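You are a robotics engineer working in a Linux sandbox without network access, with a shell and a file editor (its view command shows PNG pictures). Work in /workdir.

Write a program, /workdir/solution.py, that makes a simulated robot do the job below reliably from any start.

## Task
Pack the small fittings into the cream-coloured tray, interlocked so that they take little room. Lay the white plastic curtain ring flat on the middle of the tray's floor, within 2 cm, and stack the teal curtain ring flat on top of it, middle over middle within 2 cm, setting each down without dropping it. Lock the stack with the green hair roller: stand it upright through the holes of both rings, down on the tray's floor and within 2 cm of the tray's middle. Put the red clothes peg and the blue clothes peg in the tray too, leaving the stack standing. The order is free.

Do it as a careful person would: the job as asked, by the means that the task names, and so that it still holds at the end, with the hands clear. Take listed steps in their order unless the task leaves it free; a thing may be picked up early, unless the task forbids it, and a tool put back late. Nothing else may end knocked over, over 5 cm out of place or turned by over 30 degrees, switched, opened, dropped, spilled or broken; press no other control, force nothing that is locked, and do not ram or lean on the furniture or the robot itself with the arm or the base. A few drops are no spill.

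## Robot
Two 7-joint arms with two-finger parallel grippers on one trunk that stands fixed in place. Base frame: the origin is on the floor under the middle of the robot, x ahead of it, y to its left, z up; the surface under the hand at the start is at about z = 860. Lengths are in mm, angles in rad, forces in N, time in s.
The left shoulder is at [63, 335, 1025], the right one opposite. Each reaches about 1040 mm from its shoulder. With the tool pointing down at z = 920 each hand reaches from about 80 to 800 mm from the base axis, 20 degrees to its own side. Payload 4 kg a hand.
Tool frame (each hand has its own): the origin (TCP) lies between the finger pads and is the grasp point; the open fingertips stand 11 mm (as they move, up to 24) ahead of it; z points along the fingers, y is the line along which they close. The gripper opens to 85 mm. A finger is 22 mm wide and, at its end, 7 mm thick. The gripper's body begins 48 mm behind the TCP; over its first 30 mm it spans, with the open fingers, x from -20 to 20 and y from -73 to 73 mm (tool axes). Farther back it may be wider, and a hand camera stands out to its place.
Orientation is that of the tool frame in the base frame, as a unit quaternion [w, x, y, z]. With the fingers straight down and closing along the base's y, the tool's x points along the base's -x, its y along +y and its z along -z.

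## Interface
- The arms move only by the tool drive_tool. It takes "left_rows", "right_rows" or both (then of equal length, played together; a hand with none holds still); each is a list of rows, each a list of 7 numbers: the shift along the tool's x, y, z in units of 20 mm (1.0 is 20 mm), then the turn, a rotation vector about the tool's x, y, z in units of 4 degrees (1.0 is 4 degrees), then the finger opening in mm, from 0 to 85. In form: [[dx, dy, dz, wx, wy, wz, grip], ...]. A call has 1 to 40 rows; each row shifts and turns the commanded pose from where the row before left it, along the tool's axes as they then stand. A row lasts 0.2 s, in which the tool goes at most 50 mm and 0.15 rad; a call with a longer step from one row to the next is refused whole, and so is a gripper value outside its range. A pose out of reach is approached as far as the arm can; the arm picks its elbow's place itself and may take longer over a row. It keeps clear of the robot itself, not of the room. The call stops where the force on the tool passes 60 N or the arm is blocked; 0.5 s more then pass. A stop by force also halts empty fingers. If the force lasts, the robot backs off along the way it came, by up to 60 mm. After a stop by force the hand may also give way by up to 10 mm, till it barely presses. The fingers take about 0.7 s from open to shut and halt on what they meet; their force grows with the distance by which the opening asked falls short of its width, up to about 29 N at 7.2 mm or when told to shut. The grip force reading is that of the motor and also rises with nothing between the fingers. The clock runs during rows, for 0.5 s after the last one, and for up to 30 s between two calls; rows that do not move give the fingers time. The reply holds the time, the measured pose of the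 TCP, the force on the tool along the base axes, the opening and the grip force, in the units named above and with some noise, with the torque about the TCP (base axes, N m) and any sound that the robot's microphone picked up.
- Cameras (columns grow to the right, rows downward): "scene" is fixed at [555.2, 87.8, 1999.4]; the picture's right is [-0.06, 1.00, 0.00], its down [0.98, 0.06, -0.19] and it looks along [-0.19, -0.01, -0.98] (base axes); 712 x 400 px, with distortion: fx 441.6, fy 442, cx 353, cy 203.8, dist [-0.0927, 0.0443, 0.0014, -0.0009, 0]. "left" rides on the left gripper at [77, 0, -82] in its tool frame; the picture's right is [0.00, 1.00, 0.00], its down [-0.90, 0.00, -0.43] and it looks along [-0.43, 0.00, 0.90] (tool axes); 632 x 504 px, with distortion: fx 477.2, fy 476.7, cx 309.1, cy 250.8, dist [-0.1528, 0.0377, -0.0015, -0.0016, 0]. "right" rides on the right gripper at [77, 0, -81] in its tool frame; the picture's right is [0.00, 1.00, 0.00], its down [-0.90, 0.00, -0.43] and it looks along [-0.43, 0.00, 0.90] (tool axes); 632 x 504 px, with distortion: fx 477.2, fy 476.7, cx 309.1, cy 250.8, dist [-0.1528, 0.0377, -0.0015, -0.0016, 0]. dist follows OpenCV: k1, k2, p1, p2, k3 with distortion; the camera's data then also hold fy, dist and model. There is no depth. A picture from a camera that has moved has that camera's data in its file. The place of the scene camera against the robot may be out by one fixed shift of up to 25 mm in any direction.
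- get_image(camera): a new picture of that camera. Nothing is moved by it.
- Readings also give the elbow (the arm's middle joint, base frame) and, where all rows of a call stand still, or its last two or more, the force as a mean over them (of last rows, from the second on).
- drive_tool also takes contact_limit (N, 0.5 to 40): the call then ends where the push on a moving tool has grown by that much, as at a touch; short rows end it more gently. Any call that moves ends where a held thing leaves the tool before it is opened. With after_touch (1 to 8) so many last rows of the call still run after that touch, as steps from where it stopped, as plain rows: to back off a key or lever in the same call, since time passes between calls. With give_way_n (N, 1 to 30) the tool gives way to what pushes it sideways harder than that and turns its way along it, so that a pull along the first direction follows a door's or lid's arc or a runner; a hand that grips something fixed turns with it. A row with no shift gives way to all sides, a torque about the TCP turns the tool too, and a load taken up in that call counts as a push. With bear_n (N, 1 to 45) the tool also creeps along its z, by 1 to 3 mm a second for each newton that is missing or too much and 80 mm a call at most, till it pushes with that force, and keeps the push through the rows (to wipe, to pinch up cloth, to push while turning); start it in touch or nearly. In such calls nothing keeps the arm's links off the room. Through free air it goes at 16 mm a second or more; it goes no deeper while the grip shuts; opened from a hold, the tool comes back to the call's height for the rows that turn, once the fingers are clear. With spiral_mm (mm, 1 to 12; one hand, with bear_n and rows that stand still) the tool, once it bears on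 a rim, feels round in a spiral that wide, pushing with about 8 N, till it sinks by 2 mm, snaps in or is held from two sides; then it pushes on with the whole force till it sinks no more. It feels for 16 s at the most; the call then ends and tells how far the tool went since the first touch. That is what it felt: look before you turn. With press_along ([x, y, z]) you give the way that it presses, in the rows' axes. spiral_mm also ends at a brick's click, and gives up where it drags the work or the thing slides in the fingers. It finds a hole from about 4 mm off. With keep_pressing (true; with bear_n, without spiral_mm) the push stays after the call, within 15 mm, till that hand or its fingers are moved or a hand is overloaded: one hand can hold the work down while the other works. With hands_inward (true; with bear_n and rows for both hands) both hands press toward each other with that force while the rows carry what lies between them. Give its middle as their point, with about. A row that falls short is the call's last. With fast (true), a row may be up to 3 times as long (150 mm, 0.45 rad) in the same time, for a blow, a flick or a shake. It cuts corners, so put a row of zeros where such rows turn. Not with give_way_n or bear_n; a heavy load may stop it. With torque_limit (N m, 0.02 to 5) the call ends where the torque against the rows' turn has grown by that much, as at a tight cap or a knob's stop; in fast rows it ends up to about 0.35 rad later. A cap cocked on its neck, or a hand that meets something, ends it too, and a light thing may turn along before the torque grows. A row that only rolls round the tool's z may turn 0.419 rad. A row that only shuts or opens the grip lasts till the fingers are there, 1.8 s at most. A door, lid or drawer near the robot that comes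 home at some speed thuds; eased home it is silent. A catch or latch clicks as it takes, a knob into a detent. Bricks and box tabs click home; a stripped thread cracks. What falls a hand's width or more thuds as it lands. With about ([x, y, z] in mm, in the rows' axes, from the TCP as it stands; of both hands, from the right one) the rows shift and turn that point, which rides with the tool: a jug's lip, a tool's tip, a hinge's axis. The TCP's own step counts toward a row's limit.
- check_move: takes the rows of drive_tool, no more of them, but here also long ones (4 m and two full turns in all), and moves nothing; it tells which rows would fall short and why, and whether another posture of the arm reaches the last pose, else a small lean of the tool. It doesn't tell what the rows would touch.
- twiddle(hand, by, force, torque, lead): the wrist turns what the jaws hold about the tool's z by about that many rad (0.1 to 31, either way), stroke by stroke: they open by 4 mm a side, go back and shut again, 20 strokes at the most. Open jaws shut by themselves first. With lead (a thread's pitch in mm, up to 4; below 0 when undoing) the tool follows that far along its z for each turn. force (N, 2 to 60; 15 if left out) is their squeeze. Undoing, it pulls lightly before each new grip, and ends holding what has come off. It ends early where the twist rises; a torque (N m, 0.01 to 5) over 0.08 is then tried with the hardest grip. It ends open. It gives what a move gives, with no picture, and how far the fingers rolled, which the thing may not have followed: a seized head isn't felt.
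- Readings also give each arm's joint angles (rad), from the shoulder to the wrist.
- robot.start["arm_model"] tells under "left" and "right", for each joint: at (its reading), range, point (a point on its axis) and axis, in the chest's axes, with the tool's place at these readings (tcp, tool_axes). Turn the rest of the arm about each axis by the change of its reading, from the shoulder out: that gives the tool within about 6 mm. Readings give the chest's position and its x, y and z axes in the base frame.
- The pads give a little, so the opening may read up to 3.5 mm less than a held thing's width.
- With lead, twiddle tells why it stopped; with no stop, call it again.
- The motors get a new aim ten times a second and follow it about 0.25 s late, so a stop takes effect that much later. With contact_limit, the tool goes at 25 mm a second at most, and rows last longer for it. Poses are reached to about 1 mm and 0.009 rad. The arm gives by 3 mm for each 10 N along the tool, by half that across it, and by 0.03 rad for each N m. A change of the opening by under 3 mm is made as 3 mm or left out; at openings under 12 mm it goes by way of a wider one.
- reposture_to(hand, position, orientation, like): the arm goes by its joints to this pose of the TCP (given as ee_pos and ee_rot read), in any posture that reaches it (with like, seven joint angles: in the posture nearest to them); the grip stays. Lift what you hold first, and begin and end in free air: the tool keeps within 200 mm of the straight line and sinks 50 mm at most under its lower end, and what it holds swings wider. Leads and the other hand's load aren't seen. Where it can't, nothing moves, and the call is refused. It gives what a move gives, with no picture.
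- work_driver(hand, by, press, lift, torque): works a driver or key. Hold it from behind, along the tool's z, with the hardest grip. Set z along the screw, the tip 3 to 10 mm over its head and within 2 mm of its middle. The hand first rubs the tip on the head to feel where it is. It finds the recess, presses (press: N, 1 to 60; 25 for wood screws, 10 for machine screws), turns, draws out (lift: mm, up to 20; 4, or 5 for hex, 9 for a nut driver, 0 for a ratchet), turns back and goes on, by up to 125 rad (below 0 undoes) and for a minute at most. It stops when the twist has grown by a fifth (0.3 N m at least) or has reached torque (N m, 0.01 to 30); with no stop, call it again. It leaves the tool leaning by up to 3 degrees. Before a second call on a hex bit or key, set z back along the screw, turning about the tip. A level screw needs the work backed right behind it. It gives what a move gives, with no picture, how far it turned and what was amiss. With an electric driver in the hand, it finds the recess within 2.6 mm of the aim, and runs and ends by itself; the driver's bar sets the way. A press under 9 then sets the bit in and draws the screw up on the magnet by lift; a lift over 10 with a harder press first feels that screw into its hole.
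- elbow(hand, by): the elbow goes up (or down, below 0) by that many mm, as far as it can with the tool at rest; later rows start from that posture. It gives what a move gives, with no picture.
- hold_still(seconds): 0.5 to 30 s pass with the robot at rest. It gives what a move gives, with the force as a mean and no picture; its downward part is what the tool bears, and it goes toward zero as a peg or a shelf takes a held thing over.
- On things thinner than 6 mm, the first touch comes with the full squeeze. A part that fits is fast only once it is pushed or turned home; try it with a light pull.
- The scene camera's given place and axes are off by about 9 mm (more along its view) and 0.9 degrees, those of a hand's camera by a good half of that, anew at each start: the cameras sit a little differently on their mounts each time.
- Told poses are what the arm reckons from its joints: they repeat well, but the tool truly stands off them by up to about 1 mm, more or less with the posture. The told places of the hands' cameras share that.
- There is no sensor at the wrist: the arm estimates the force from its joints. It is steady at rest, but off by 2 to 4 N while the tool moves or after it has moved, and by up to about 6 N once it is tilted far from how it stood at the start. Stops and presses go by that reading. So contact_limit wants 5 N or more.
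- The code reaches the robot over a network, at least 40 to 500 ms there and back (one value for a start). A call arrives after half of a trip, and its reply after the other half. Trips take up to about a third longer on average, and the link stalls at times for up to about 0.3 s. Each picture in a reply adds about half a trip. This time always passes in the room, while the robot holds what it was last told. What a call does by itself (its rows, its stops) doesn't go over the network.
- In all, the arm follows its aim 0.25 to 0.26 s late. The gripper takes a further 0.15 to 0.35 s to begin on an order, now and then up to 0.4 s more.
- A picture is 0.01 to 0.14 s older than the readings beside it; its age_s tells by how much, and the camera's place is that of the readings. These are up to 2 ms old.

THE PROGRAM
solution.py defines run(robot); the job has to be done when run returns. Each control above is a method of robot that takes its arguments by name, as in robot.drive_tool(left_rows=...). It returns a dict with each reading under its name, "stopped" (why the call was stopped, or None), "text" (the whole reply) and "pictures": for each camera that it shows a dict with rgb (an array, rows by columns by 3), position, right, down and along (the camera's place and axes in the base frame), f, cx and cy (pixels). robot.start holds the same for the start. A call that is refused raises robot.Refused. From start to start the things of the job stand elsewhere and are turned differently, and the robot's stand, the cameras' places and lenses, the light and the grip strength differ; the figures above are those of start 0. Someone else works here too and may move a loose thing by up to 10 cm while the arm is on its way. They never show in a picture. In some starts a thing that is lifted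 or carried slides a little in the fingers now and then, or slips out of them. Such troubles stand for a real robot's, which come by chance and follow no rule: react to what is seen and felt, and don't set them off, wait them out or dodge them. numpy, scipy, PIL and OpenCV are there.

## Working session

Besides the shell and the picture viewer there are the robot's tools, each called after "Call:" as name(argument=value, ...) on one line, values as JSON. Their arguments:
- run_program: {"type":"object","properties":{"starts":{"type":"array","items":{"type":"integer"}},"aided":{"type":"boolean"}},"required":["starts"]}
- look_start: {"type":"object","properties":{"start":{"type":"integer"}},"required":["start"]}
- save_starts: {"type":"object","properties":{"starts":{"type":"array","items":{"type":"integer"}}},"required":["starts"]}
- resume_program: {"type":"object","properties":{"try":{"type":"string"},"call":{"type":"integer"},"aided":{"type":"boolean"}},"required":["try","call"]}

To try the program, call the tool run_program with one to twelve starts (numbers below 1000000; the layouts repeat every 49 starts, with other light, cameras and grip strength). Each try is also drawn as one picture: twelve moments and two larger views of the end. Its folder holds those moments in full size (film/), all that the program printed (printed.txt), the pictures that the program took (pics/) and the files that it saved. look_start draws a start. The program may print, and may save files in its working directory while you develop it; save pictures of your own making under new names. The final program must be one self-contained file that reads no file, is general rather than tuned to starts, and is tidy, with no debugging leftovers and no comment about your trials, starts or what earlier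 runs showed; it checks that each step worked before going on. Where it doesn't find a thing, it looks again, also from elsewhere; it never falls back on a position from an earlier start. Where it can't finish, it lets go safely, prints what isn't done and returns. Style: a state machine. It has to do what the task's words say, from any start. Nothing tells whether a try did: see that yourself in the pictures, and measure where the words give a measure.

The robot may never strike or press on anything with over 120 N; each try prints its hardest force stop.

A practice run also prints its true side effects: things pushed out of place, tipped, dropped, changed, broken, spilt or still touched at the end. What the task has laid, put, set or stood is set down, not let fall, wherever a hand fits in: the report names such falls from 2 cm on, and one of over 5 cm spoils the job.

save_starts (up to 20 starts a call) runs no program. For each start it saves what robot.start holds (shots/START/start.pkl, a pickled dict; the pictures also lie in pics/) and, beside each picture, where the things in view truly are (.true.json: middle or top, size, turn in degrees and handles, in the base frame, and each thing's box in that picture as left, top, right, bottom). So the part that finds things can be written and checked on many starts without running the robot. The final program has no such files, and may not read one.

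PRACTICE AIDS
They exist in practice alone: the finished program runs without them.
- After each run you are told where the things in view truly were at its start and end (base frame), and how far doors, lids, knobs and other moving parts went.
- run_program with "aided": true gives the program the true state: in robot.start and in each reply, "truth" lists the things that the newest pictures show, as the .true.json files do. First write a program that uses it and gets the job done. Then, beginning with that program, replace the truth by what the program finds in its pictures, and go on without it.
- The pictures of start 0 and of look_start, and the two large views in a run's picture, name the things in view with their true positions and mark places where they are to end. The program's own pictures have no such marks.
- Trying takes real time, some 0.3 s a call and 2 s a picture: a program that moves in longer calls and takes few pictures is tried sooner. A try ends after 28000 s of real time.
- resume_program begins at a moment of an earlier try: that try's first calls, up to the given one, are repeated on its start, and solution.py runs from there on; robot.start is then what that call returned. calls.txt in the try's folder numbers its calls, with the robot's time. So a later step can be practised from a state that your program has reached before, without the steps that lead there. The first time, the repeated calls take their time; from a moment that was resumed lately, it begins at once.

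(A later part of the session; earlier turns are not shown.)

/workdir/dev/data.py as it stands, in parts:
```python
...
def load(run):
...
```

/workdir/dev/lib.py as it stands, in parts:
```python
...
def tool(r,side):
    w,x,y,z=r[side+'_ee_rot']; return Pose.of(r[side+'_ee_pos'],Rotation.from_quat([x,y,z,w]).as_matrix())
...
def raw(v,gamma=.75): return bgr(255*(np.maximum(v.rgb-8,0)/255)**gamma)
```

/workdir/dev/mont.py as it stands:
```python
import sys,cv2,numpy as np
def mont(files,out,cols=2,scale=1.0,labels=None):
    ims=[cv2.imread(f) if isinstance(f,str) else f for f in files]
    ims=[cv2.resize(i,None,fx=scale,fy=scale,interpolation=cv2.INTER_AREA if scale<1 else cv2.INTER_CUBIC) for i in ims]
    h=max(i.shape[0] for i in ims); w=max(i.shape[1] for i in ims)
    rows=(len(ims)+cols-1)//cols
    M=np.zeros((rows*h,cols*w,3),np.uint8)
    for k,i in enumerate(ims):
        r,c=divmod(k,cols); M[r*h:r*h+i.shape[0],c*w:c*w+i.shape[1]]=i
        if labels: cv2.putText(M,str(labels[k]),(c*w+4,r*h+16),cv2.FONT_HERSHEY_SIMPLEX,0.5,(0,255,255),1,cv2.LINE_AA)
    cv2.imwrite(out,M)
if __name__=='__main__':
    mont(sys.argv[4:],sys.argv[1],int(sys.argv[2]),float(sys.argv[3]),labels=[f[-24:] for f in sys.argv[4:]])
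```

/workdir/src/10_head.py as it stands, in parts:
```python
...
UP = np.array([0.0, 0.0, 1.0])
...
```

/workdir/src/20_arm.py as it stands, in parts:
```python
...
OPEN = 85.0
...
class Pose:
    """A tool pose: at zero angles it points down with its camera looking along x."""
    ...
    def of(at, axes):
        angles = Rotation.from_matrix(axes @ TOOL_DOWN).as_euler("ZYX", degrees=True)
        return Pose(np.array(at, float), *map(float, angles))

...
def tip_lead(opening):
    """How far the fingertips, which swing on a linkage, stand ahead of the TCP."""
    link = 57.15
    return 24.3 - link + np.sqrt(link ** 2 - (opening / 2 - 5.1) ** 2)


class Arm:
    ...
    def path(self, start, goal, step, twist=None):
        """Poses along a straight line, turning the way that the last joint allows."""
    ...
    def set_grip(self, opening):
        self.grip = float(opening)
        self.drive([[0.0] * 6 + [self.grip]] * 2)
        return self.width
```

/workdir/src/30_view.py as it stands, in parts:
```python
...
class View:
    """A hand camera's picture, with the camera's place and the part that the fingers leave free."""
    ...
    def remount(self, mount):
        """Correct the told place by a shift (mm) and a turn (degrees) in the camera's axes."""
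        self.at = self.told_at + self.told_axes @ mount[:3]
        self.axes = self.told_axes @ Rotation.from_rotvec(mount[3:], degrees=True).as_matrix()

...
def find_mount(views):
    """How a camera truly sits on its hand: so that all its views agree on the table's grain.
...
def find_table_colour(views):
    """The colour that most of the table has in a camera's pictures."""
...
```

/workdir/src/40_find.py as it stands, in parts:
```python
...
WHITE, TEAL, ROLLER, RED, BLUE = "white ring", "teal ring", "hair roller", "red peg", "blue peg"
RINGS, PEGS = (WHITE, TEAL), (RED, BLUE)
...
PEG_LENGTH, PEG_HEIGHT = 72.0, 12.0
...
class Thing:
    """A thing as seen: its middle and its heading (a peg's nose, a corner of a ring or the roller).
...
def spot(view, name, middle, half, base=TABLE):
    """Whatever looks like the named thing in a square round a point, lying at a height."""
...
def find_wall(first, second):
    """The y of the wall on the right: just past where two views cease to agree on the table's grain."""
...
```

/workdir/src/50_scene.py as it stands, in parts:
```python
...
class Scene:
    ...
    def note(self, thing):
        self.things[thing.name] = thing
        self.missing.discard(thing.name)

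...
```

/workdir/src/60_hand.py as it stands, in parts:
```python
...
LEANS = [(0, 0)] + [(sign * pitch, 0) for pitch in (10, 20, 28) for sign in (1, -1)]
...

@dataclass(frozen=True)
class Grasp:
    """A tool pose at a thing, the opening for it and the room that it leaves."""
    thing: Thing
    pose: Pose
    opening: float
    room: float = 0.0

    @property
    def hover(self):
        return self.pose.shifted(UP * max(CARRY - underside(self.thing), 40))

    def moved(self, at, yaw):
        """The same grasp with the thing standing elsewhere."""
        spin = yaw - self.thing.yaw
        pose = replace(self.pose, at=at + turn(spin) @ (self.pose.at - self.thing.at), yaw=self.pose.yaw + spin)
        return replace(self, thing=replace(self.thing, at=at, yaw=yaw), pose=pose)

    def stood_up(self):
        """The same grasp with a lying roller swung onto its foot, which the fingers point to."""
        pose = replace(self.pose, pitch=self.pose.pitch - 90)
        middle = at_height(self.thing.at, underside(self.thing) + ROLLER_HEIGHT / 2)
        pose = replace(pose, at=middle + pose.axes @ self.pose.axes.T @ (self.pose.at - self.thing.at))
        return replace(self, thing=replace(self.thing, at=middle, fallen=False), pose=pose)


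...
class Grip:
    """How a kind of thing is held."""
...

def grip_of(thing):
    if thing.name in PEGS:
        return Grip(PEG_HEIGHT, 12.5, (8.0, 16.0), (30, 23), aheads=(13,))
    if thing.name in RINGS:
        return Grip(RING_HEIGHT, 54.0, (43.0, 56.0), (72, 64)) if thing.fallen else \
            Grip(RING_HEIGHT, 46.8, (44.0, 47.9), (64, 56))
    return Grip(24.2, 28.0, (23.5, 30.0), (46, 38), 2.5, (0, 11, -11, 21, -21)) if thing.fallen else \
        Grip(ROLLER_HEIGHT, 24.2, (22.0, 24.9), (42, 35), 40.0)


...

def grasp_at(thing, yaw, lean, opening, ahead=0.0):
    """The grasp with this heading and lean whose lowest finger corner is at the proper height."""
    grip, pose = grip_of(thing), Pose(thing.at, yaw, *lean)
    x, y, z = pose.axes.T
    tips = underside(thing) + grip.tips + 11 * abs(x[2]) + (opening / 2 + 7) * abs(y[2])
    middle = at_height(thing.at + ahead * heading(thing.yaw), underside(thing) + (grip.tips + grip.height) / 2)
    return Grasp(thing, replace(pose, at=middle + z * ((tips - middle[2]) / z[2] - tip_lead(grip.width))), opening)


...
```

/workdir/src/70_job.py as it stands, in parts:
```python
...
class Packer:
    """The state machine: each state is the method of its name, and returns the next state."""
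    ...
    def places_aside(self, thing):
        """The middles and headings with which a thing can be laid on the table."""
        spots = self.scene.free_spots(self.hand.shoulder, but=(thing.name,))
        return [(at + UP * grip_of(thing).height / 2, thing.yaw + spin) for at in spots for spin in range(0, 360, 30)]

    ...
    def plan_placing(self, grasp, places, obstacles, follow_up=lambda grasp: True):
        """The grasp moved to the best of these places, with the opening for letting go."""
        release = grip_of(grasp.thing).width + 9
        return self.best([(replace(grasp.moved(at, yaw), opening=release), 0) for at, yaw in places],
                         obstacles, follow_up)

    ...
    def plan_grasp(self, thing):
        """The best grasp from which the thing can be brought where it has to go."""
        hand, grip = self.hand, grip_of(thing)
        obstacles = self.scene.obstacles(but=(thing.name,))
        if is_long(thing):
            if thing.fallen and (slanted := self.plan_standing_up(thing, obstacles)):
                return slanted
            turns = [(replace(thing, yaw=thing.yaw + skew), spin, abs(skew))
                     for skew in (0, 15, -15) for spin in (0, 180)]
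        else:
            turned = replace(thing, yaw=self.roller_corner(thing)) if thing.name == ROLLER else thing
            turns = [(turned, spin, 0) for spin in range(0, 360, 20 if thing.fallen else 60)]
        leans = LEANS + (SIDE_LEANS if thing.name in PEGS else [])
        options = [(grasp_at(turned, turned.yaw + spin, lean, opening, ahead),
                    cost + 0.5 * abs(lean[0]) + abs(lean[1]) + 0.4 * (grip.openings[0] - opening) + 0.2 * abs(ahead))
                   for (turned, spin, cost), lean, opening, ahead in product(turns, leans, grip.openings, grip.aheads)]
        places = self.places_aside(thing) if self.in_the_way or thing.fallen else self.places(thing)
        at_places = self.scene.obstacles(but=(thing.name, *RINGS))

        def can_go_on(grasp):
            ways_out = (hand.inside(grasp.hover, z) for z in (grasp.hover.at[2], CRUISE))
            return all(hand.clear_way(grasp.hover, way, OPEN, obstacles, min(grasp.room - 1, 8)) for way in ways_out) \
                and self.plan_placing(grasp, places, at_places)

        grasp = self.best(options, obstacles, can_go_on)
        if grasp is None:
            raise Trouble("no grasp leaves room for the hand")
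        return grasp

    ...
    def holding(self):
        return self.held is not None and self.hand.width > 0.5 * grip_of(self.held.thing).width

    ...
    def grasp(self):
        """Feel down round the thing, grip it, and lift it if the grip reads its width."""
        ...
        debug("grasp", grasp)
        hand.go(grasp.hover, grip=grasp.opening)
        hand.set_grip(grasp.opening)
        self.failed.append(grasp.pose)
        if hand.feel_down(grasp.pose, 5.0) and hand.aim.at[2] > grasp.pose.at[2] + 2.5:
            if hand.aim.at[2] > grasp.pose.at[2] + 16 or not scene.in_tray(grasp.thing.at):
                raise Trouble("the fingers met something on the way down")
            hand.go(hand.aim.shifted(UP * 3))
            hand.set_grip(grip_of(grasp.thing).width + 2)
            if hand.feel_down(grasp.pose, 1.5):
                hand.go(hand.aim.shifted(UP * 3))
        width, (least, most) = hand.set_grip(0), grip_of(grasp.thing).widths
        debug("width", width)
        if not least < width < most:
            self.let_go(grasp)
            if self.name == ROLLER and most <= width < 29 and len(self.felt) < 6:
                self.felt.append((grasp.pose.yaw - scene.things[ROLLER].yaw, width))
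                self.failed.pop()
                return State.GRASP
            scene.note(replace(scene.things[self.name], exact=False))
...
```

```bash
cd /workdir; cat runs/022_start30/printed.txt; ls runs/022_start30 runs/022_start30/pics | head -150; cat dev/lib.py; cat dev/replay.py; cat dev/rec.py; cat dev/build.sh dev/final.sh
```

```text
grasp, red peg: no grasp leaves room for the hand
grasp, red peg: the grip reads 0.0 mm
grasp, red peg: no grasp leaves room for the hand
grasp, red peg: no grasp leaves room for the hand
grasp, red peg: no grasp leaves room for the hand
grasp, red peg: no grasp leaves room for the hand
grasp, red peg: no grasp leaves room for the hand
grasp, red peg: no grasp leaves room for the hand
grasp, red peg: no grasp leaves room for the hand
grasp, red peg: no grasp leaves room for the hand
grasp, red peg: no grasp leaves room for the hand
grasp, red peg: no grasp leaves room for the hand
Not done: red peg
runs/022_start30:
calls.txt
film
film.png
pics
printed.txt
solution.py

runs/022_start30/pics:
000_left.json
000_left.png
000_right.json
000_right.png
000_scene.json
000_scene.png
017_left.json
017_left.png
020_left.json
020_left.png
022_left.json
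022_left.png
025_left.json
025_left.png
028_left.json
028_left.png
036_right.json
036_right.png
038_right.json
038_right.png
040_right.json
040_right.png
043_right.json
043_right.png
046_right.json
046_right.png
057_right.json
057_right.png
059_right.json
059_right.png
061_right.json
061_right.png
068_right.json
068_right.png
070_right.json
070_right.png
072_right.json
072_right.png
079_right.json
079_right.png
081_right.json
081_right.png
083_right.json
083_right.png
090_right.json
090_right.png
092_right.json
092_right.png
094_right.json
094_right.png
100_right.json
100_right.png
113_right.json
113_right.png
115_right.json
115_right.png
117_right.json
117_right.png
123_right.json
123_right.png
125_right.json
125_right.png
128_right.json
128_right.png
132_right.json
132_right.png
134_right.json
134_right.png
136_right.json
136_right.png
142_right.json
142_right.png
144_right.json
144_right.png
146_right.json
146_right.png
153_right.json
153_right.png
156_right.json
156_right.png
158_right.json
158_right.png
164_right.json
164_right.png
166_right.json
166_right.png
168_right.json
168_right.png
175_right.json
175_right.png
177_right.json
177_right.png
179_right.json
179_right.png
185_right.json
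185_right.png
187_right.json
187_right.png
189_right.json
189_right.png
196_right.json
196_right.png
198_right.json
198_right.png
200_right.json
200_right.png
205_right.json
205_right.png
207_right.json
207_right.png
210_right.json
210_right.png
216_right.json
216_right.png
218_right.json
218_right.png
220_right.json
220_right.png
226_right.json
226_right.png
228_right.json
228_right.png
230_right.json
230_right.png
237_right.json
237_right.png
239_right.json
239_right.png
241_right.json
241_right.png
246_right.json
246_right.png
248_right.json
248_right.png
251_right.json
251_right.png
257_right.json
257_right.png
259_right.json
259_right.png
261_right.json
import glob,sys,time,pickle
sys.path.insert(0,'/workdir/dev')
for _f in sorted(glob.glob('/workdir/src/*.py')): exec(compile(open(_f).read(),_f,'exec'))
from data import load,RUNS
from mont import mont
def tool(r,side):
    w,x,y,z=r[side+'_ee_rot']; return Pose.of(r[side+'_ee_pos'],Rotation.from_quat([x,y,z,w]).as_matrix())
def view(d,mount=np.zeros(6),col=np.ones(3,'f4')): return View(d['pic'],tool(d['reading'],d['side']),d['reading'][d['side']+'_width'],mount,col)
def calibrated(run):
    import os
    st,o=load(run); f=f'/workdir/runs/{run}/cal.pkl'
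    if not os.path.exists(f):
        C={}
        for side in ('left','right'):
            V=[view(d) for d in o if d['side']==side][:4 if run<'011' else 5]
            C[side]=(find_mount(V),find_table_colour(V))
        pickle.dump(C,open(f,'wb'))
    C=pickle.load(open(f,'rb'))
    for d in o: d['view']=view(d,*C[d['side']])
    return o
def show(c): return bgr(255*np.clip(c*[.7,.56,.42],0,1)**.8)
def bgr(a): return np.clip(a,0,255).astype('u1')[...,::-1].copy()
np.set_printoptions(precision=2,suppress=True,linewidth=170)
def debug(*a): pass

from replay import replay
def cloud_picture(v,pts,middle,half=200):
    sh=Sheet(middle,half,1.0); im,ok=v.colours(sh.points(860)); im=show(im*(.6+.4*ok[...,None]))
    pts=pts[np.argsort(pts[:,2])]; c=np.rint(sh.cells(pts)).astype(int)
    for (i,j),z in zip(c,pts[:,2]): cv2.circle(im,(int(j),int(i)),1,cv2.applyColorMap(np.uint8([[np.clip((z-860)*2.55,0,255)]]),cv2.COLORMAP_JET)[0,0].tolist(),-1)
    return im
def raw(v,gamma=.75): return bgr(255*(np.maximum(v.rgb-8,0)/255)**gamma)
"""replay(run, upto): run the run's own (or current) code on the recorded replies; returns the packer at call `upto`."""
import pickle,cv2,types,numpy as np
class Stop(BaseException): pass
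def replay(run,upto,current=False,verbose=False):
    st,log=pickle.load(open(f'/workdir/runs/{run}/log.pkl','rb'))
    if current: import lib as m
    else:
        import sys
        m=types.ModuleType('old'); sys.modules['old']=m
        exec(open(f'/workdir/runs/{run}/solution.py').read(),m.__dict__)
    class R:
        start=st; i=0
        class Refused(Exception): pass
        def __getattr__(s,name):
            def call(**kw):
                if s.i>=min(upto,len(log)): raise Stop
                n,k,r,tag=log[s.i]
                if n!=name: print('diverged at',s.i,n,name); raise Stop
                s.i+=1
                if 'refused' in r: raise s.Refused(r['refused'])
                r=dict(r); r['pictures']={c:dict(p,rgb=cv2.imdecode(p['rgb'],-1)) for c,p in r['pictures'].items()}
                return r
            return call
    views=[]; look=m.Hand.look
    def keep(self): v=look(self); views.append((r.i-1,v)); del views[:-14]; return v
    m.Hand.look=keep
    r=R(); p=m.Packer(r)
    try: p.run()
    except Stop: pass
    m.Hand.look=look
    p.views=views; p.m=m
    return p


import pickle as _pickle
_run = run
class _Recorder:
    def __init__(self, robot):
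        self._r = robot; self.start = robot.start; self.Refused = robot.Refused; self.log = []
    def __getattr__(self, name):
        def call(**kw):
            try: reply = getattr(self._r, name)(**kw)
            except self.Refused as e:
                self.log.append((name, kw, {"refused": str(e), "pictures": {}}, globals().get("TAG"))); raise
            slim = {k: v for k, v in reply.items() if k not in ("pictures", "text")}
            if name != "get_image": slim.pop("truth", None); slim["tail"] = reply["text"][-260:]
            slim["pictures"] = {c: {k: (v if k != "rgb" else cv2.imencode(".png", v)[1]) for k, v in p.items()} for c, p in reply.get("pictures", {}).items()}
            self.log.append((name, kw, slim, globals().get("TAG")))
            return reply
        return call
def run(robot):
    rec = _Recorder(robot); _REC.append(rec)
    try: _run(rec)
    finally:
        start = {k: v for k, v in robot.start.items() if k != "pictures"}
        _pickle.dump((start, rec.log), open("log.pkl", "wb"))
np.set_printoptions(precision=1, suppress=True)
def _short(x):
    if isinstance(x, Thing): return f"<{x.name} {x.at} y{x.yaw:.0f} s{x.score:.2f}{' fallen' if x.fallen else ''}>"
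    if isinstance(x, Pose): return f"({x.at} y{wrap(x.yaw):.0f} p{x.pitch:.0f} r{x.roll:.0f})"
    if isinstance(x, Grasp): return f"{_short(x.thing)} {_short(x.pose)} o{x.opening:.0f} room{x.room:.0f}"
    if isinstance(x, float): return f"{x:.2f}"
    if isinstance(x, set): return "missing="+",".join(x) if x else ""
    return str(x)
_DEBUG = []; _REC = []
def debug(*a):
    global TAG
    if isinstance(a[0], str) and a[0].isupper(): TAG = a
    _DEBUG.append(f"[{len(_REC[0].log) if _REC else 0}] " + " ".join(map(_short, a)))
    if _REC: open("debug.txt", "w").write("\n".join(_DEBUG) + "\n")
#!/bin/bash
cd /workdir; cat src/*.py > solution.py
[ "$1" = rec ] && cat dev/rec.py >> solution.py
[ -n "$2" ] && cat "$2" >> solution.py
python3 -m py_compile solution.py && wc -l solution.py
#!/bin/bash
# clean build: no recorder, no debug lines
cd /workdir; cat src/*.py | grep -v -E '^\s*debug\(.*\)$' > solution.py
python3 -m py_compile solution.py && wc -l solution.py; grep -n debug solution.py; awk 'length>120{print "long: "FNR}' solution.py
python3 - <<'P'
import ast,collections
t=ast.parse(open('/workdir/solution.py').read())
loads=collections.Counter([n.id for n in ast.walk(t) if isinstance(n,ast.Name) and isinstance(n.ctx,ast.Load)]+[n.attr for n in ast.walk(t) if isinstance(n,ast.Attribute) and isinstance(n.ctx,ast.Load)])
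for n in ast.walk(t):
    if isinstance(n,(ast.FunctionDef,ast.ClassDef)) and not loads[n.name] and not n.name.startswith('__'): print('unused def',n.name)
    if isinstance(n,(ast.Import,ast.ImportFrom)):
        for a in n.names:
            if not loads[a.asname or a.name]: print('unused import',a.name)
    if isinstance(n,ast.Attribute) and isinstance(n.ctx,ast.Store) and not loads[n.attr]: print('unused attr',n.attr)
    if isinstance(n,ast.FunctionDef):
        L={m.id for m in ast.walk(n) if isinstance(m,ast.Name) and isinstance(m.ctx,ast.Load)}
        for m in ast.walk(n):
            if isinstance(m,ast.Name) and isinstance(m.ctx,ast.Store) and m.id not in L and m.id!='_': print('unused local',n.name,m.id)
        for a in n.args.args:
            if a.arg not in L and a.arg!='self': print('unused arg',n.name,a.arg)
for n in t.body:
    if isinstance(n,ast.Assign):
        for m in ast.walk(n):
            if isinstance(m,ast.Name) and isinstance(m.ctx,ast.Store) and not loads[m.id]: print('unused const',m.id)
P
```

```bash
cd /workdir; head -c 6000 runs/022_start30/calls.txt; echo
```

```text
1 2.6 s drive_tool
2 3.4 s drive_tool
3 5.0 s reposture_to
4 9.3 s drive_tool
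5 11.2 s reposture_to
6 12.5 s drive_tool
7 16.1 s drive_tool
8 17.6 s drive_tool
9 19.2 s reposture_to
10 23.0 s drive_tool
11 24.0 s drive_tool
12 27.0 s drive_tool
13 27.1 s get_image
14 28.2 s drive_tool
15 28.3 s get_image
16 31.4 s drive_tool
17 31.4 s get_image
18 34.5 s drive_tool
19 34.6 s get_image
20 36.1 s reposture_to
21 38.8 s drive_tool
22 38.9 s get_image
23 39.7 s drive_tool
24 44.9 s drive_tool
25 46.1 s drive_tool
26 51.1 s drive_tool
27 51.2 s get_image
28 52.3 s drive_tool
29 52.4 s get_image
30 55.4 s drive_tool
31 55.5 s get_image
32 58.6 s drive_tool
33 58.7 s get_image
34 60.0 s reposture_to
35 62.6 s drive_tool
36 62.7 s get_image
37 63.5 s drive_tool
38 68.7 s drive_tool
39 69.9 s drive_tool
40 80.8 s drive_tool
41 84.4 s drive_tool
42 86.1 s reposture_to
43 86.9 s drive_tool
44 87.0 s get_image
45 87.9 s drive_tool
46 88.0 s get_image
47 89.0 s drive_tool
48 89.1 s get_image
49 92.0 s drive_tool
50 94.2 s reposture_to
51 98.4 s drive_tool
52 99.9 s drive_tool
53 100.0 s get_image
54 100.9 s drive_tool
55 101.0 s get_image
56 102.0 s drive_tool
57 102.1 s get_image
58 104.3 s drive_tool
59 106.6 s reposture_to
60 109.9 s drive_tool
61 110.7 s drive_tool
62 110.8 s get_image
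63 111.7 s drive_tool
64 111.8 s get_image
65 112.8 s drive_tool
66 112.9 s get_image
67 116.0 s drive_tool
68 118.6 s reposture_to
69 122.0 s drive_tool
70 122.8 s drive_tool
71 122.9 s get_image
72 123.7 s drive_tool
73 123.8 s get_image
74 124.8 s drive_tool
75 125.0 s get_image
76 127.1 s drive_tool
77 129.0 s reposture_to
78 132.2 s drive_tool
79 133.6 s drive_tool
80 133.7 s get_image
81 135.1 s drive_tool
82 136.0 s drive_tool
83 140.2 s drive_tool
84 141.8 s drive_tool
85 143.4 s drive_tool
86 145.3 s drive_tool
87 146.8 s drive_tool
88 149.2 s reposture_to
89 153.2 s drive_tool
90 154.7 s drive_tool
91 154.8 s get_image
92 155.7 s drive_tool
93 155.8 s get_image
94 156.8 s drive_tool
95 156.9 s get_image
96 159.9 s drive_tool
97 161.3 s reposture_to
98 165.2 s drive_tool
99 166.8 s drive_tool
100 166.9 s get_image
101 167.8 s drive_tool
102 167.8 s get_image
103 168.9 s drive_tool
104 169.0 s get_image
105 170.0 s drive_tool
106 171.0 s drive_tool
107 171.8 s drive_tool
108 171.9 s get_image
109 172.7 s drive_tool
110 172.8 s get_image
111 173.8 s drive_tool
112 173.9 s get_image
113 176.1 s drive_tool
114 177.8 s reposture_to
115 181.8 s drive_tool
116 182.6 s drive_tool
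117 182.7 s get_image
118 183.5 s drive_tool
119 183.7 s get_image
120 184.7 s drive_tool
121 184.8 s get_image
122 188.5 s drive_tool
123 190.4 s reposture_to
124 194.6 s drive_tool
125 197.5 s reposture_to
126 198.4 s drive_tool
127 198.4 s get_image
128 199.3 s drive_tool
129 199.4 s get_image
130 200.4 s drive_tool
131 200.5 s get_image
132 202.8 s drive_tool
133 205.1 s reposture_to
134 209.0 s drive_tool
135 209.8 s drive_tool
136 209.9 s get_image
137 210.9 s drive_tool
138 211.0 s get_image
139 212.2 s drive_tool
140 212.3 s get_image
141 215.3 s drive_tool
142 217.2 s reposture_to
143 221.5 s drive_tool
144 223.7 s reposture_to
145 224.6 s drive_tool
146 224.7 s get_image
147 225.7 s drive_tool
148 225.8 s get_image
149 227.6 s drive_tool
150 227.7 s get_image
151 229.9 s drive_tool
152 232.2 s reposture_to
153 235.6 s drive_tool
154 236.4 s drive_tool
155 236.5 s get_image
156 237.3 s drive_tool
157 237.4 s get_image
158 238.4 s drive_tool
159 238.5 s get_image
160 241.5 s drive_tool
161 243.4 s reposture_to
162 247.6 s drive_tool
163 250.5 s reposture_to
164 251.3 s drive_tool
165 251.4 s get_image
166 252.3 s drive_tool
167 252.6 s get_image
168 253.6 s drive_tool
169 253.7 s get_image
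170 256.0 s drive_tool
171 258.3 s reposture_to
172 261.8 s drive_tool
173 262.5 s drive_tool
174 262.6 s get_image
175 263.5 s drive_tool
176 263.6 s get_image
177 264.6 s drive_tool
178 264.7 s get_image
179 267.9 s drive_tool
180 269.8 s reposture_to
181 273.3 s drive_tool
182 275.5 s reposture_to
183 276.3 s drive_tool
184 276.4 s get_image
185 277.2 s drive_tool
186 277.3 s get_image
187 278.4 s drive_tool
188 278.5 s get_image
189 280.9 s drive_tool
190 283.2 s reposture_to
191 286.4 s drive_tool
192 287.2 s drive_tool
193 287.3 s get_image
194 288.3 s drive_tool
195 288.4 s get_image
196 289.4 s drive_tool
197 289.5 s get_image
198 292.6 s drive_tool
199 294.5 s reposture_to
200 297.9 s drive_tool
201 300.1 s reposture_to
202 301.0 s drive_tool
203 301.1 s get_image
204 301.9 s drive_tool
205 302.0 s get_image
206 303.1 s drive_tool
207 303.2 s get_image
208 305.4 s drive_tool
209 307.7 s reposture_to
210 311.1 s drive_tool
211 311.9 s drive_tool
212 312.0 s get_image
213 312.8 s drive_tool
214 312.9 s get_image
215 314.0 s drive_tool
216 314.0 s get_image
217 317.0 s drive_tool
218 318.9 s reposture_to
219 322.5 s drive_tool
220 324.7 s reposture_to
221 325.5 s drive_tool
222 325.5 s get_image
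223 326.4 s drive_tool
224 326.5 s get_image
225 327.7 s drive_tool
226 327.8 s get_image
227 330.0 s drive_tool
228 332.3 s reposture_to
229 335.6 s drive_tool
230 336.4 s drive_tool
231 336.6 s get_image
232 337.4 s drive_tool
233 337.5 s get_image
234 338.6 s drive_tool
235 338.6 s get_image
236 341.6 s drive_tool
237 343.5 s reposture_to
238 347.1 s drive_tool
239 349.3 s reposture_to
240 350.1 s drive_tool
241 350.2 s get_image
242 351.0 s drive_tool
243 351.1 s get_image
244 352.2 s drive_tool
245 352.3 s get_image
246 354.5 s drive_tool
247 356.9 s reposture_to
248 360.2 s drive_tool
249 361.0 s drive_tool
250 361.1 s get_image
251 361.9 s drive_tool
252 362.0 s get_image
253 363.1 s drive_tool
254 363.1 s get_image
255 366.1 s drive_tool
256 368.0 s reposture_to
257 372.1 s drive_tool
258 375.1 s reposture_to
259 375.9 s drive_tool
260 376.0 s get_image
261 376.9 s drive_tool
262 377.0 s get_image
263 378.0 s drive_tool
264 378.1 s get_image
265 380.3 s drive_tool
266 382.6 s reposture_to
267 386.5 s drive_tool
268 387.3 s drive_tool
269 38
```

```bash
cd /workdir; cat runs/022_start30/pics/036_right.json; echo; cat runs/022_start30/pics/000_right.json; cat dev/data.py; cat dev/py
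```

```text
{"position": [361.8, -303.3, 1202.2], "right": [1.0, 0.0015, -0.0048], "down": [0.0034, -0.9034, 0.4286], "along": [-0.0036, -0.4286, -0.9034], "f": 477.2, "cx": 309.1, "cy": 250.8, "fy": 476.7, "dist": [-0.1528, 0.0377, -0.0015, -0.0016, 0], "model": "radial", "age_s": 0.037}
{"position": [296.8, -504.7, 1224.9], "right": [-0.0007, 1.0, -0.0001], "down": [0.9024, 0.0007, 0.4309], "along": [0.4309, 0.0002, -0.9024], "f": 477.2, "cx": 309.1, "cy": 250.8, "fy": 476.7, "dist": [-0.1528, 0.0377, -0.0015, -0.0016, 0], "model": "radial", "age_s": 0.025}import pickle,cv2,numpy as np
def load(run):
    st,log=pickle.load(open(f'/workdir/runs/{run}/log.pkl','rb'))
    out=[]; last={'left':st,'right':st}
    for i,(n,kw,r,tag) in enumerate(log):
        if n=='get_image':
            c=kw['camera']; p=dict(r['pictures'][c]); p['rgb']=cv2.imdecode(p['rgb'],-1)
            out.append(dict(i=i,side=c,tag=tag,pic=p,reading=last[c],truth=r.get('truth',[])))
        elif 'left_ee_pos' in r: last={'left':r,'right':r}
    return st,out
RUNS=['008_start6']+[f'010_start{s}' for s in (8,12,15,18,23)]
#!/bin/bash
PYTHONPATH=/workdir/dev:$PYTHONPATH exec python3 "$@"
```

```bash
cd /workdir; cat >> dev/lib.py <<'E'

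def pic_views(run,side):
    """Views from the pics folder alone (tool pose inferred from the camera's)."""
    import json,os
    out=[]
    a=np.radians(25.5); Rc=np.array([[0,1,0],[-np.cos(a),0,-np.sin(a)],[-np.sin(a),0,np.cos(a)]]).T
    for f in sorted(glob.glob(f'/workdir/runs/{run}/pics/*_{side}.json'),key=lambda f:int(os.path.basename(f).split('_')[0]))[1:]:
        p=json.load(open(f)); p['rgb']=cv2.imread(f[:-4]+'png')[...,::-1]
        A=Rotation.from_matrix(np.array([p['right'],p['down'],p['along']]).T).as_matrix()@Rc.T
        v=View(p,Pose.of(np.array(p['position'])-A@[77,0,-81.5],A),85.0,np.zeros(6),np.ones(3,'f4')); v.n=os.path.basename(f)[:-5]
        out.append(v)
    m,c=find_mount(out[:5]),find_table_colour(out[:5])
    for v in out: v.remount(m); v.table_colour=c
    return out
E
cat > dev/t.py <<'E'
from lib import *
V=pic_views('022_start30','right')
print(find_wall(*V[:2]))
for v in V[:30]: print(v.n,v.tool.at,round(v.tool.yaw),round(v.tool.pitch),round(v.tool.roll))
cv2.imwrite('view/a.png',np.vstack([np.hstack([raw(V[0]),raw(V[1])]),np.hstack([raw(V[8]),raw(V[9])])]))
E
dev/py dev/t.py
```

```text
-691.0
036_right [ 361.53 -380.13 1120.54] -90 0 0
038_right [ 441.27 -380.03 1118.84] -90 0 0
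040_right [ 479.85 -300.43 1119.34] -180 0 0
043_right [ 429.78  -59.94 1119.93] -90 0 0
046_right [ 480.53 -230.5  1119.84] -15 0 0
057_right [ 310.06  -37.18 1119.79] -90 0 0
059_right [ 340.62  -38.1  1119.71] -90 0 0
061_right [ 310.64   -7.93 1120.03] -90 0 0
068_right [ 395.18 -554.89 1119.8 ] -99 0 0
070_right [ 424.57 -559.2  1119.42] -99 0 0
072_right [ 400.58 -525.13 1119.75] -99 0 0
079_right [ 260.94  -73.63 1120.2 ] -15 0 0
081_right [ 269.35  -44.52 1119.64] -15 0 0
083_right [ 232.14  -67.07 1120.2 ] -15 0 0
090_right [ 394.89 -554.4  1119.33] -99 0 0
092_right [ 424.93 -558.81 1119.55] -99 0 0
094_right [ 400.41 -524.42 1119.4 ] -99 0 0
100_right [ 400.89 -602.76  980.94] 158 0 14
113_right [ 344.52  -51.57 1119.27] -135 0 0
115_right [ 366.45  -73.61 1119.81] -135 0 0
117_right [ 366.28  -30.22 1118.99] -135 0 0
123_right [ 394.12 -553.81 1119.97] -99 0 0
125_right [ 424.13 -557.91 1119.01] -99 0 0
128_right [ 399.18 -524.06 1119.72] -99 0 0
132_right [ 453.84 -545.69 1120.45] -97 0 0
134_right [ 483.76 -549.3  1119.37] -97 0 0
136_right [ 457.03 -515.36 1119.61] -97 0 0
142_right [ 262.19  -74.71 1119.8 ] -15 0 0
144_right [ 270.15  -45.   1120.09] -15 0 0
146_right [ 233.12  -67.07 1120.32] -15 0 0
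```

View /workdir/view/a.png

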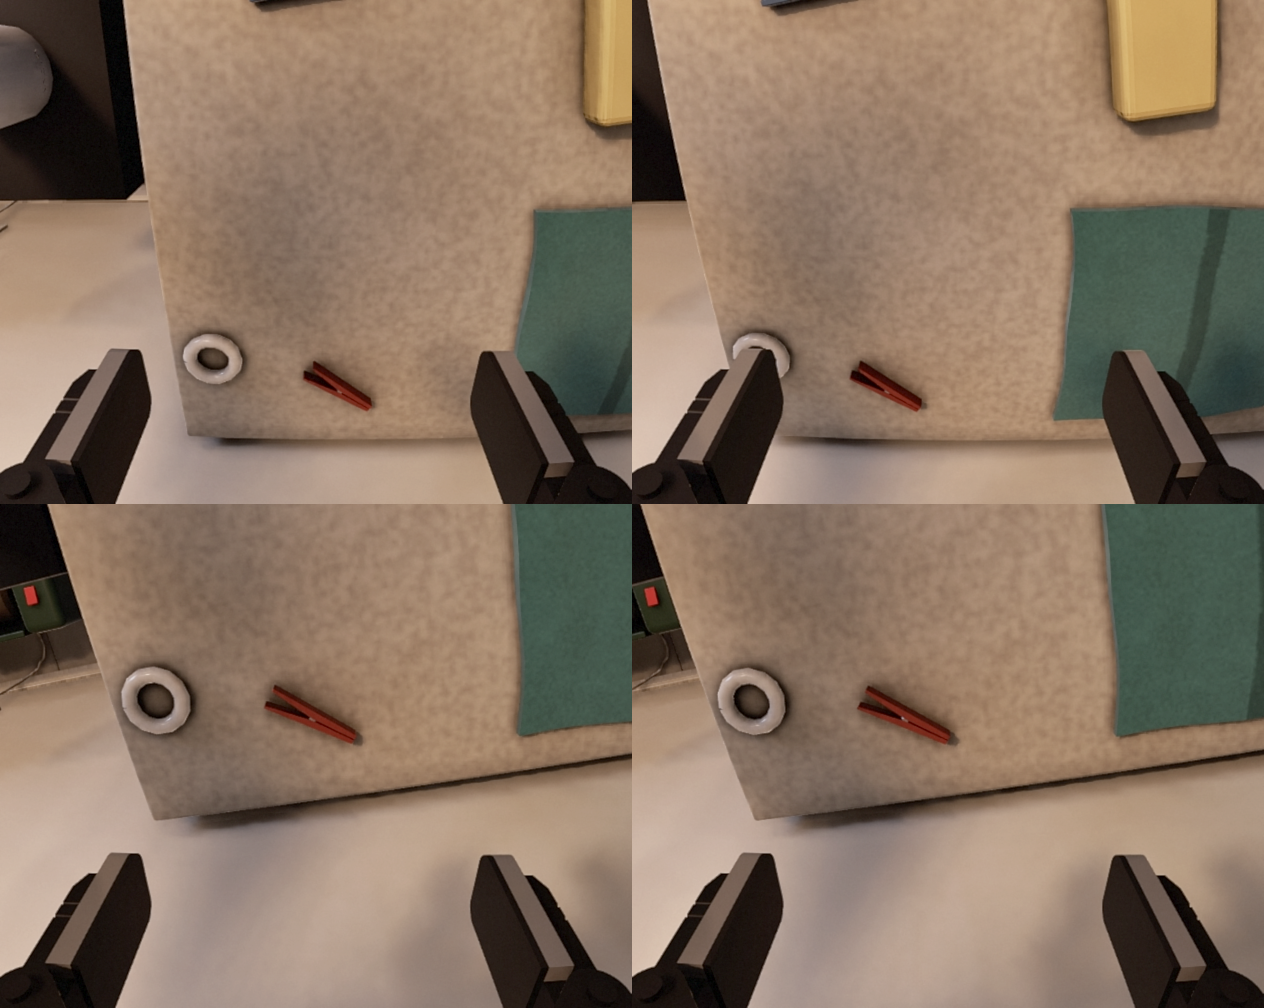

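```bash
cd /workdir; cat > dev/t.py <<'E'
from lib import *
V=pic_views('022_start30','right')
D={v.n[:3]:v for v in V}
for k in ('068','090','100','123','132','153','164'):
    print(k,[(t.at.round(1),round(t.yaw)) for t in spot(D[k],RED,(400,-600),170)])
cv2.imwrite('view/a.png',np.vstack([np.hstack([raw(D['100']),raw(D['123'])]),np.hstack([raw(D['132']),raw(D['153'])])]))
E
dev/py dev/t.py
```

```text
068 [(array([ 386.3, -603.6,  867. ]), 323)]
090 [(array([ 386.4, -603.7,  867. ]), 323)]
100 [(array([ 385.6, -602.4,  867. ]), 324)]
123 [(array([ 443.6, -625.2,  867. ]), 340)]
132 [(array([ 443.3, -624.5,  867. ]), 340)]
153 [(array([ 443.3, -624.6,  867. ]), 340)]
164 []
```

View /workdir/view/a.png

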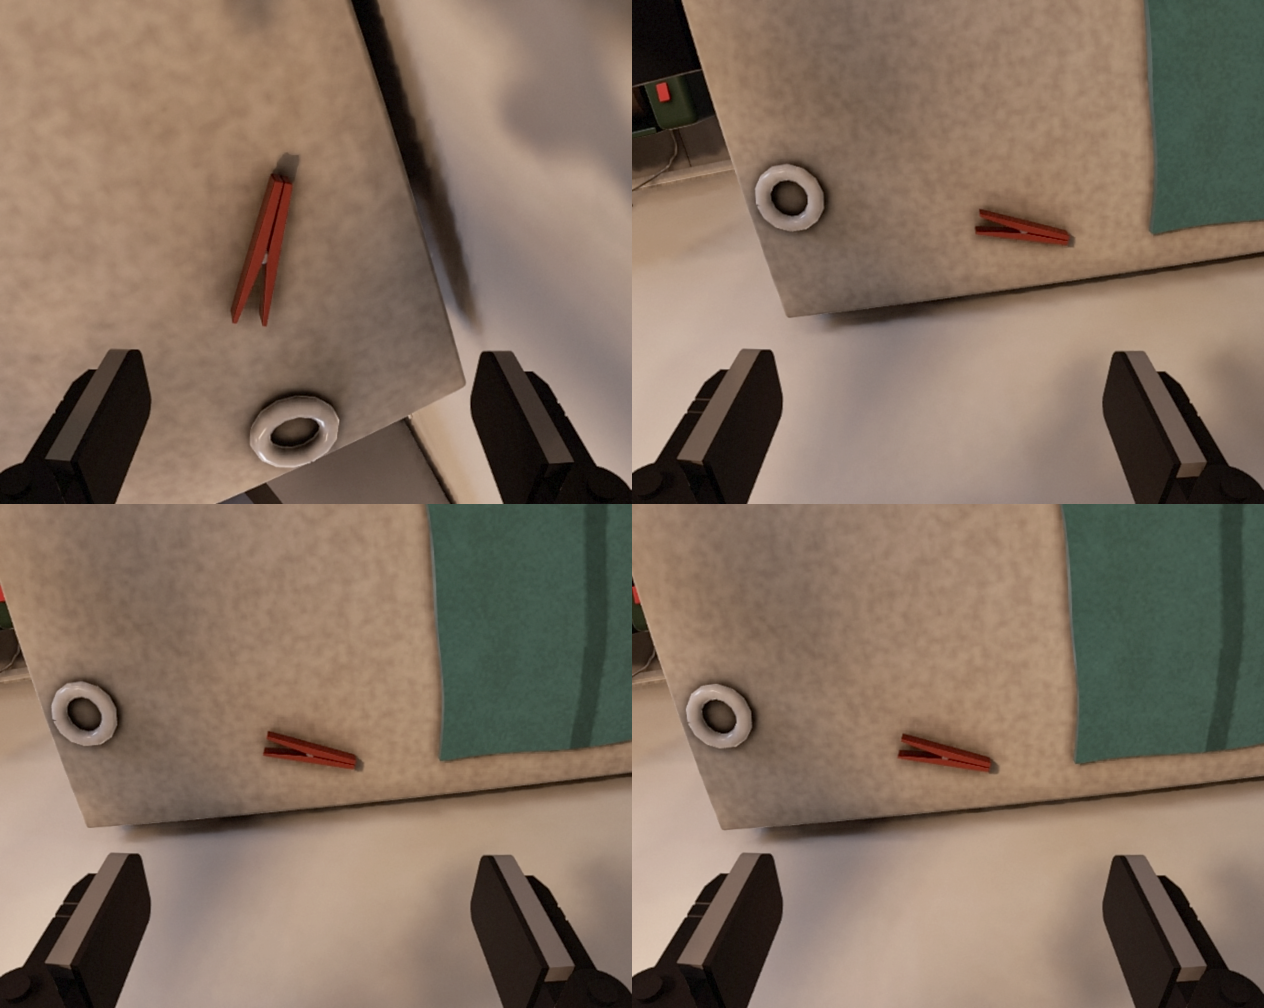

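```bash
cd /workdir; cat > dev/feas.py <<'E'
from lib import *
import collections,sys
st,log=pickle.load(open('/workdir/runs/023_start30/log.pkl','rb'))
class R: start=st
def packer(wall,tray=(309,-87,0)):
    p=Packer(R()); s=p.scene; s.wall=wall+10; s.wall_seen=True
    s.tray=Thing('tray',np.array([tray[0],tray[1],864.]),tray[2])
    p.hand=p.hands[1]; p.hand.aim=Pose(np.array([400,-500,1120.]),-90)
    return p
def trial(name,x,d,yaw,wall,tray=(309,-87,0)):
    p=packer(wall,tray); s=p.scene
    z={WHITE:866,TEAL:866,ROLLER:891}.get(name,866)
    if name in (TEAL,ROLLER): s.note(Thing(WHITE,s.tray.at+UP*6,13))
    if name==ROLLER: s.note(Thing(TEAL,s.tray.at+UP*18,13))
    t=Thing(name,np.array([x,wall+d,z],float),yaw); s.note(t); p.name=name
    try: return p.plan_grasp(t)
    except Trouble: return None
if __name__=='__main__':
    name={'p':RED,'w':WHITE,'t':TEAL,'r':ROLLER}[sys.argv[1]]
    yaws=range(0,360,30) if name==RED else range(0,60,10)
    for wall in (-700,-600):
        print('wall',wall)
        for d in map(int,sys.argv[2:]):
            row=[]
            for x in (250,350,450,540):
                row.append(''.join('X' if g is None else '.' if g.room>2 else 'o' for g in (trial(name,x,d,y,wall) for y in yaws)))
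            print(d,*row,flush=True)
E
time dev/py dev/feas.py p 55 70 85 100 & (time dev/py dev/feas.py t 55 70 85 100 > /tmp/t.txt; dev/py dev/feas.py r 55 70 85 100 >> /tmp/t.txt); wait; cat /tmp/t.txt
```

```text
wall -700
55 X...XXXX..XX X....XXX...X X....XXX...X X....XXX...X
70 ....XX....XX .....X.....X .....X.....X .....X.....X
85 ....X.....Xo ...........o ...........o ...........o
100 ....X.....X. ............ ............ ............
wall -600
55 X...oXXX..XX X....XXX...X X....XXX...X X....XXX...X
70 .....X....XX .....X.....X .....X.....X .....X.....X
85 ...........o ...........o ...........o ...........o
100 ............ ............ ............ ............
wall -700
55 ....X. ...... ...... ......
70 ...... ...... ...... ......
85 ...... ...... ...... ......
100 ...... ...... ...... ......
wall -600
55 ....X. ...... ...... ......
70 ...... ...... ...... ......
85 ...... ...... ...... ......
100 ...... ...... ...... ......
wall -700
55 ....Xo .....o ...... ......
70 ...... ...... ...... ......
85 ...... ...... ...... ......
100 ...... ...... ...... ......
wall -600
55 .....o ...... ...... ......
70 ...... ...... ...... ......
85 ...... ...... ...... ......
100 ...... ...... ...... ......
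real	0m6.973s
user	0m6.831s
sys	0m0.067s

real	0m18.856s
user	0m18.412s
sys	0m0.041s
```

```bash
cd /workdir; cp -r src /tmp/src_v1; python3 - <<'E'
import re
def sub(f,a,b,n=1):
    s=open(f).read(); assert s.count(a)>=1,(f,a); 
    if n==1: assert s.count(a)==1,(f,a,s.count(a))
    open(f,'w').write(s.replace(a,b))
H,J='src/60_hand.py','src/70_job.py'
s=open(H).read()
i,j,k=s.index('@dataclass(frozen=True)\nclass Grasp'),s.index('@dataclass(frozen=True)\nclass Grip'),s.index('def grip_of')
s=s[:i]+s[j:k]+s[i:j]+s[k:]
open(H,'w').write(s)
sub(H,'''    """A tool pose at a thing, the opening for it and the room that it leaves."""
    thing: Thing
''','''    """A tool pose at a thing, the grip and the opening for it, and the room that it leaves."""
    thing: Thing
    grip: Grip
''')
sub(H,'''def grip_of(thing):
''','''BY_THE_ENDS = Grip(PEG_HEIGHT, PEG_LENGTH, (66.0, 76.0), (OPEN,))    # for a peg that lies along the wall


def grip_of(thing):
''')
sub(H,'''def grasp_at(thing, yaw, lean, opening, ahead=0.0):''','''def grasp_at(thing, yaw, lean, opening, ahead=0.0, grip=None):''')
sub(H,'''grip, pose = grip_of(thing), Pose(thing.at, yaw, *lean)''','''grip, pose = grip or grip_of(thing), Pose(thing.at, yaw, *lean)''')
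sub(H,'''    return Grasp(thing, replace(pose, at=middle + z * ((tips - middle[2]) / z[2] - tip_lead(grip.width))), opening)''',
'''    at = middle + z * ((tips - middle[2]) / z[2] - tip_lead(grip.width))
    return Grasp(thing, grip, replace(pose, at=at), opening)''')
sub(J,'release = grip_of(grasp.thing).width + 9','release = grasp.grip.width + 9')
sub(J,'0.5 * grip_of(self.held.thing).width','0.5 * self.held.grip.width')
sub(J,'hand.set_grip(grip_of(grasp.thing).width + 2)','hand.set_grip(grasp.grip.width + 2)')
sub(J,'hand.set_grip(0), grip_of(grasp.thing).widths','hand.set_grip(0), grasp.grip.widths')
sub(J,'''        places = self.places_aside(thing) if self''','''        if thing.name in PEGS:
            options += [(grasp_at(thing, thing.yaw + spin, lean, OPEN, grip=BY_THE_ENDS), 15 + 0.5 * abs(lean[0]))
                        for spin, lean in product((90, 270), LEANS)]
        places = self.places_aside(thing) if self''')
E
sed -i "s/''.join('X' if g is None else '.' if g.room>2 else 'o'/''.join('X' if g is None else ('e' if g.opening>80 else '.') if g.room>2 else 'o'/; s/range(0,360,30)/range(0,360,10)/" dev/feas.py
time dev/py dev/feas.py p 45 55 70 85 100
```

```text
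wall -700
45 eXXo........XXXoeeeXXXXo......XXXoee eeXo.........XXoeeeeXXXo.......XXoee eeeo..........XoeeeeeXXo.......oXoee eeeo..........XoeeeeeoXo.......oXoee
55 eXo.........XXoeeeeXXXo.......XXoeee eeo..........XoeeeeeXXo........Xoeee eee...........oeeeeeeXo.........oeee eeee..........oeeeeeeeo.........oeee
70 e...........oeeeeee.o.........oeeeee ee...........eeeeeeeo..........eeeee eee...........eeeeeee...........eeee eeee..........eeeeeeee..........eeee
85 ............eeeee.............eeeee. .............eeee..............eeee. ..............eee..............eeee. ..............eee..............eeee.
100 ............eeee..............eeeee. .............eee...............eeee. ..............ee...............eeee. ...............e................eee.
wall -600
45 oXXo........XXXoeeoXXXXo......XXXoee eeeo..........XoeeeeeXXo.......oXoee eeeo...........oeeeeeoXo.......oXoee eeeo...........oeeeeeoXo.......oXoee
55 eXo.........oXoeeeeXXXo......XXXoeee eee...........oeeeeeeXo.........oeee eeee...........eeeeeeeo.........oeee eeee...........eeeeeeeo.........oeee
70 ee...........eeeeeeeo.........oeeeee eeee..........eeeeeeee..........eeee eeee...........eeeeeee..........eeee eeee...........eeeeeeee.........eeee
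85 .............eeee..ee.........eeeee. ..............eee..............eeee. ..............eee...............eee. ..............eee...............eee.
100 ............eeee...............eeee. ...............e................eee. ...............e................eee. ...............e................eee.
real	1m13.511s
user	1m13.196s
sys	0m0.074s
```

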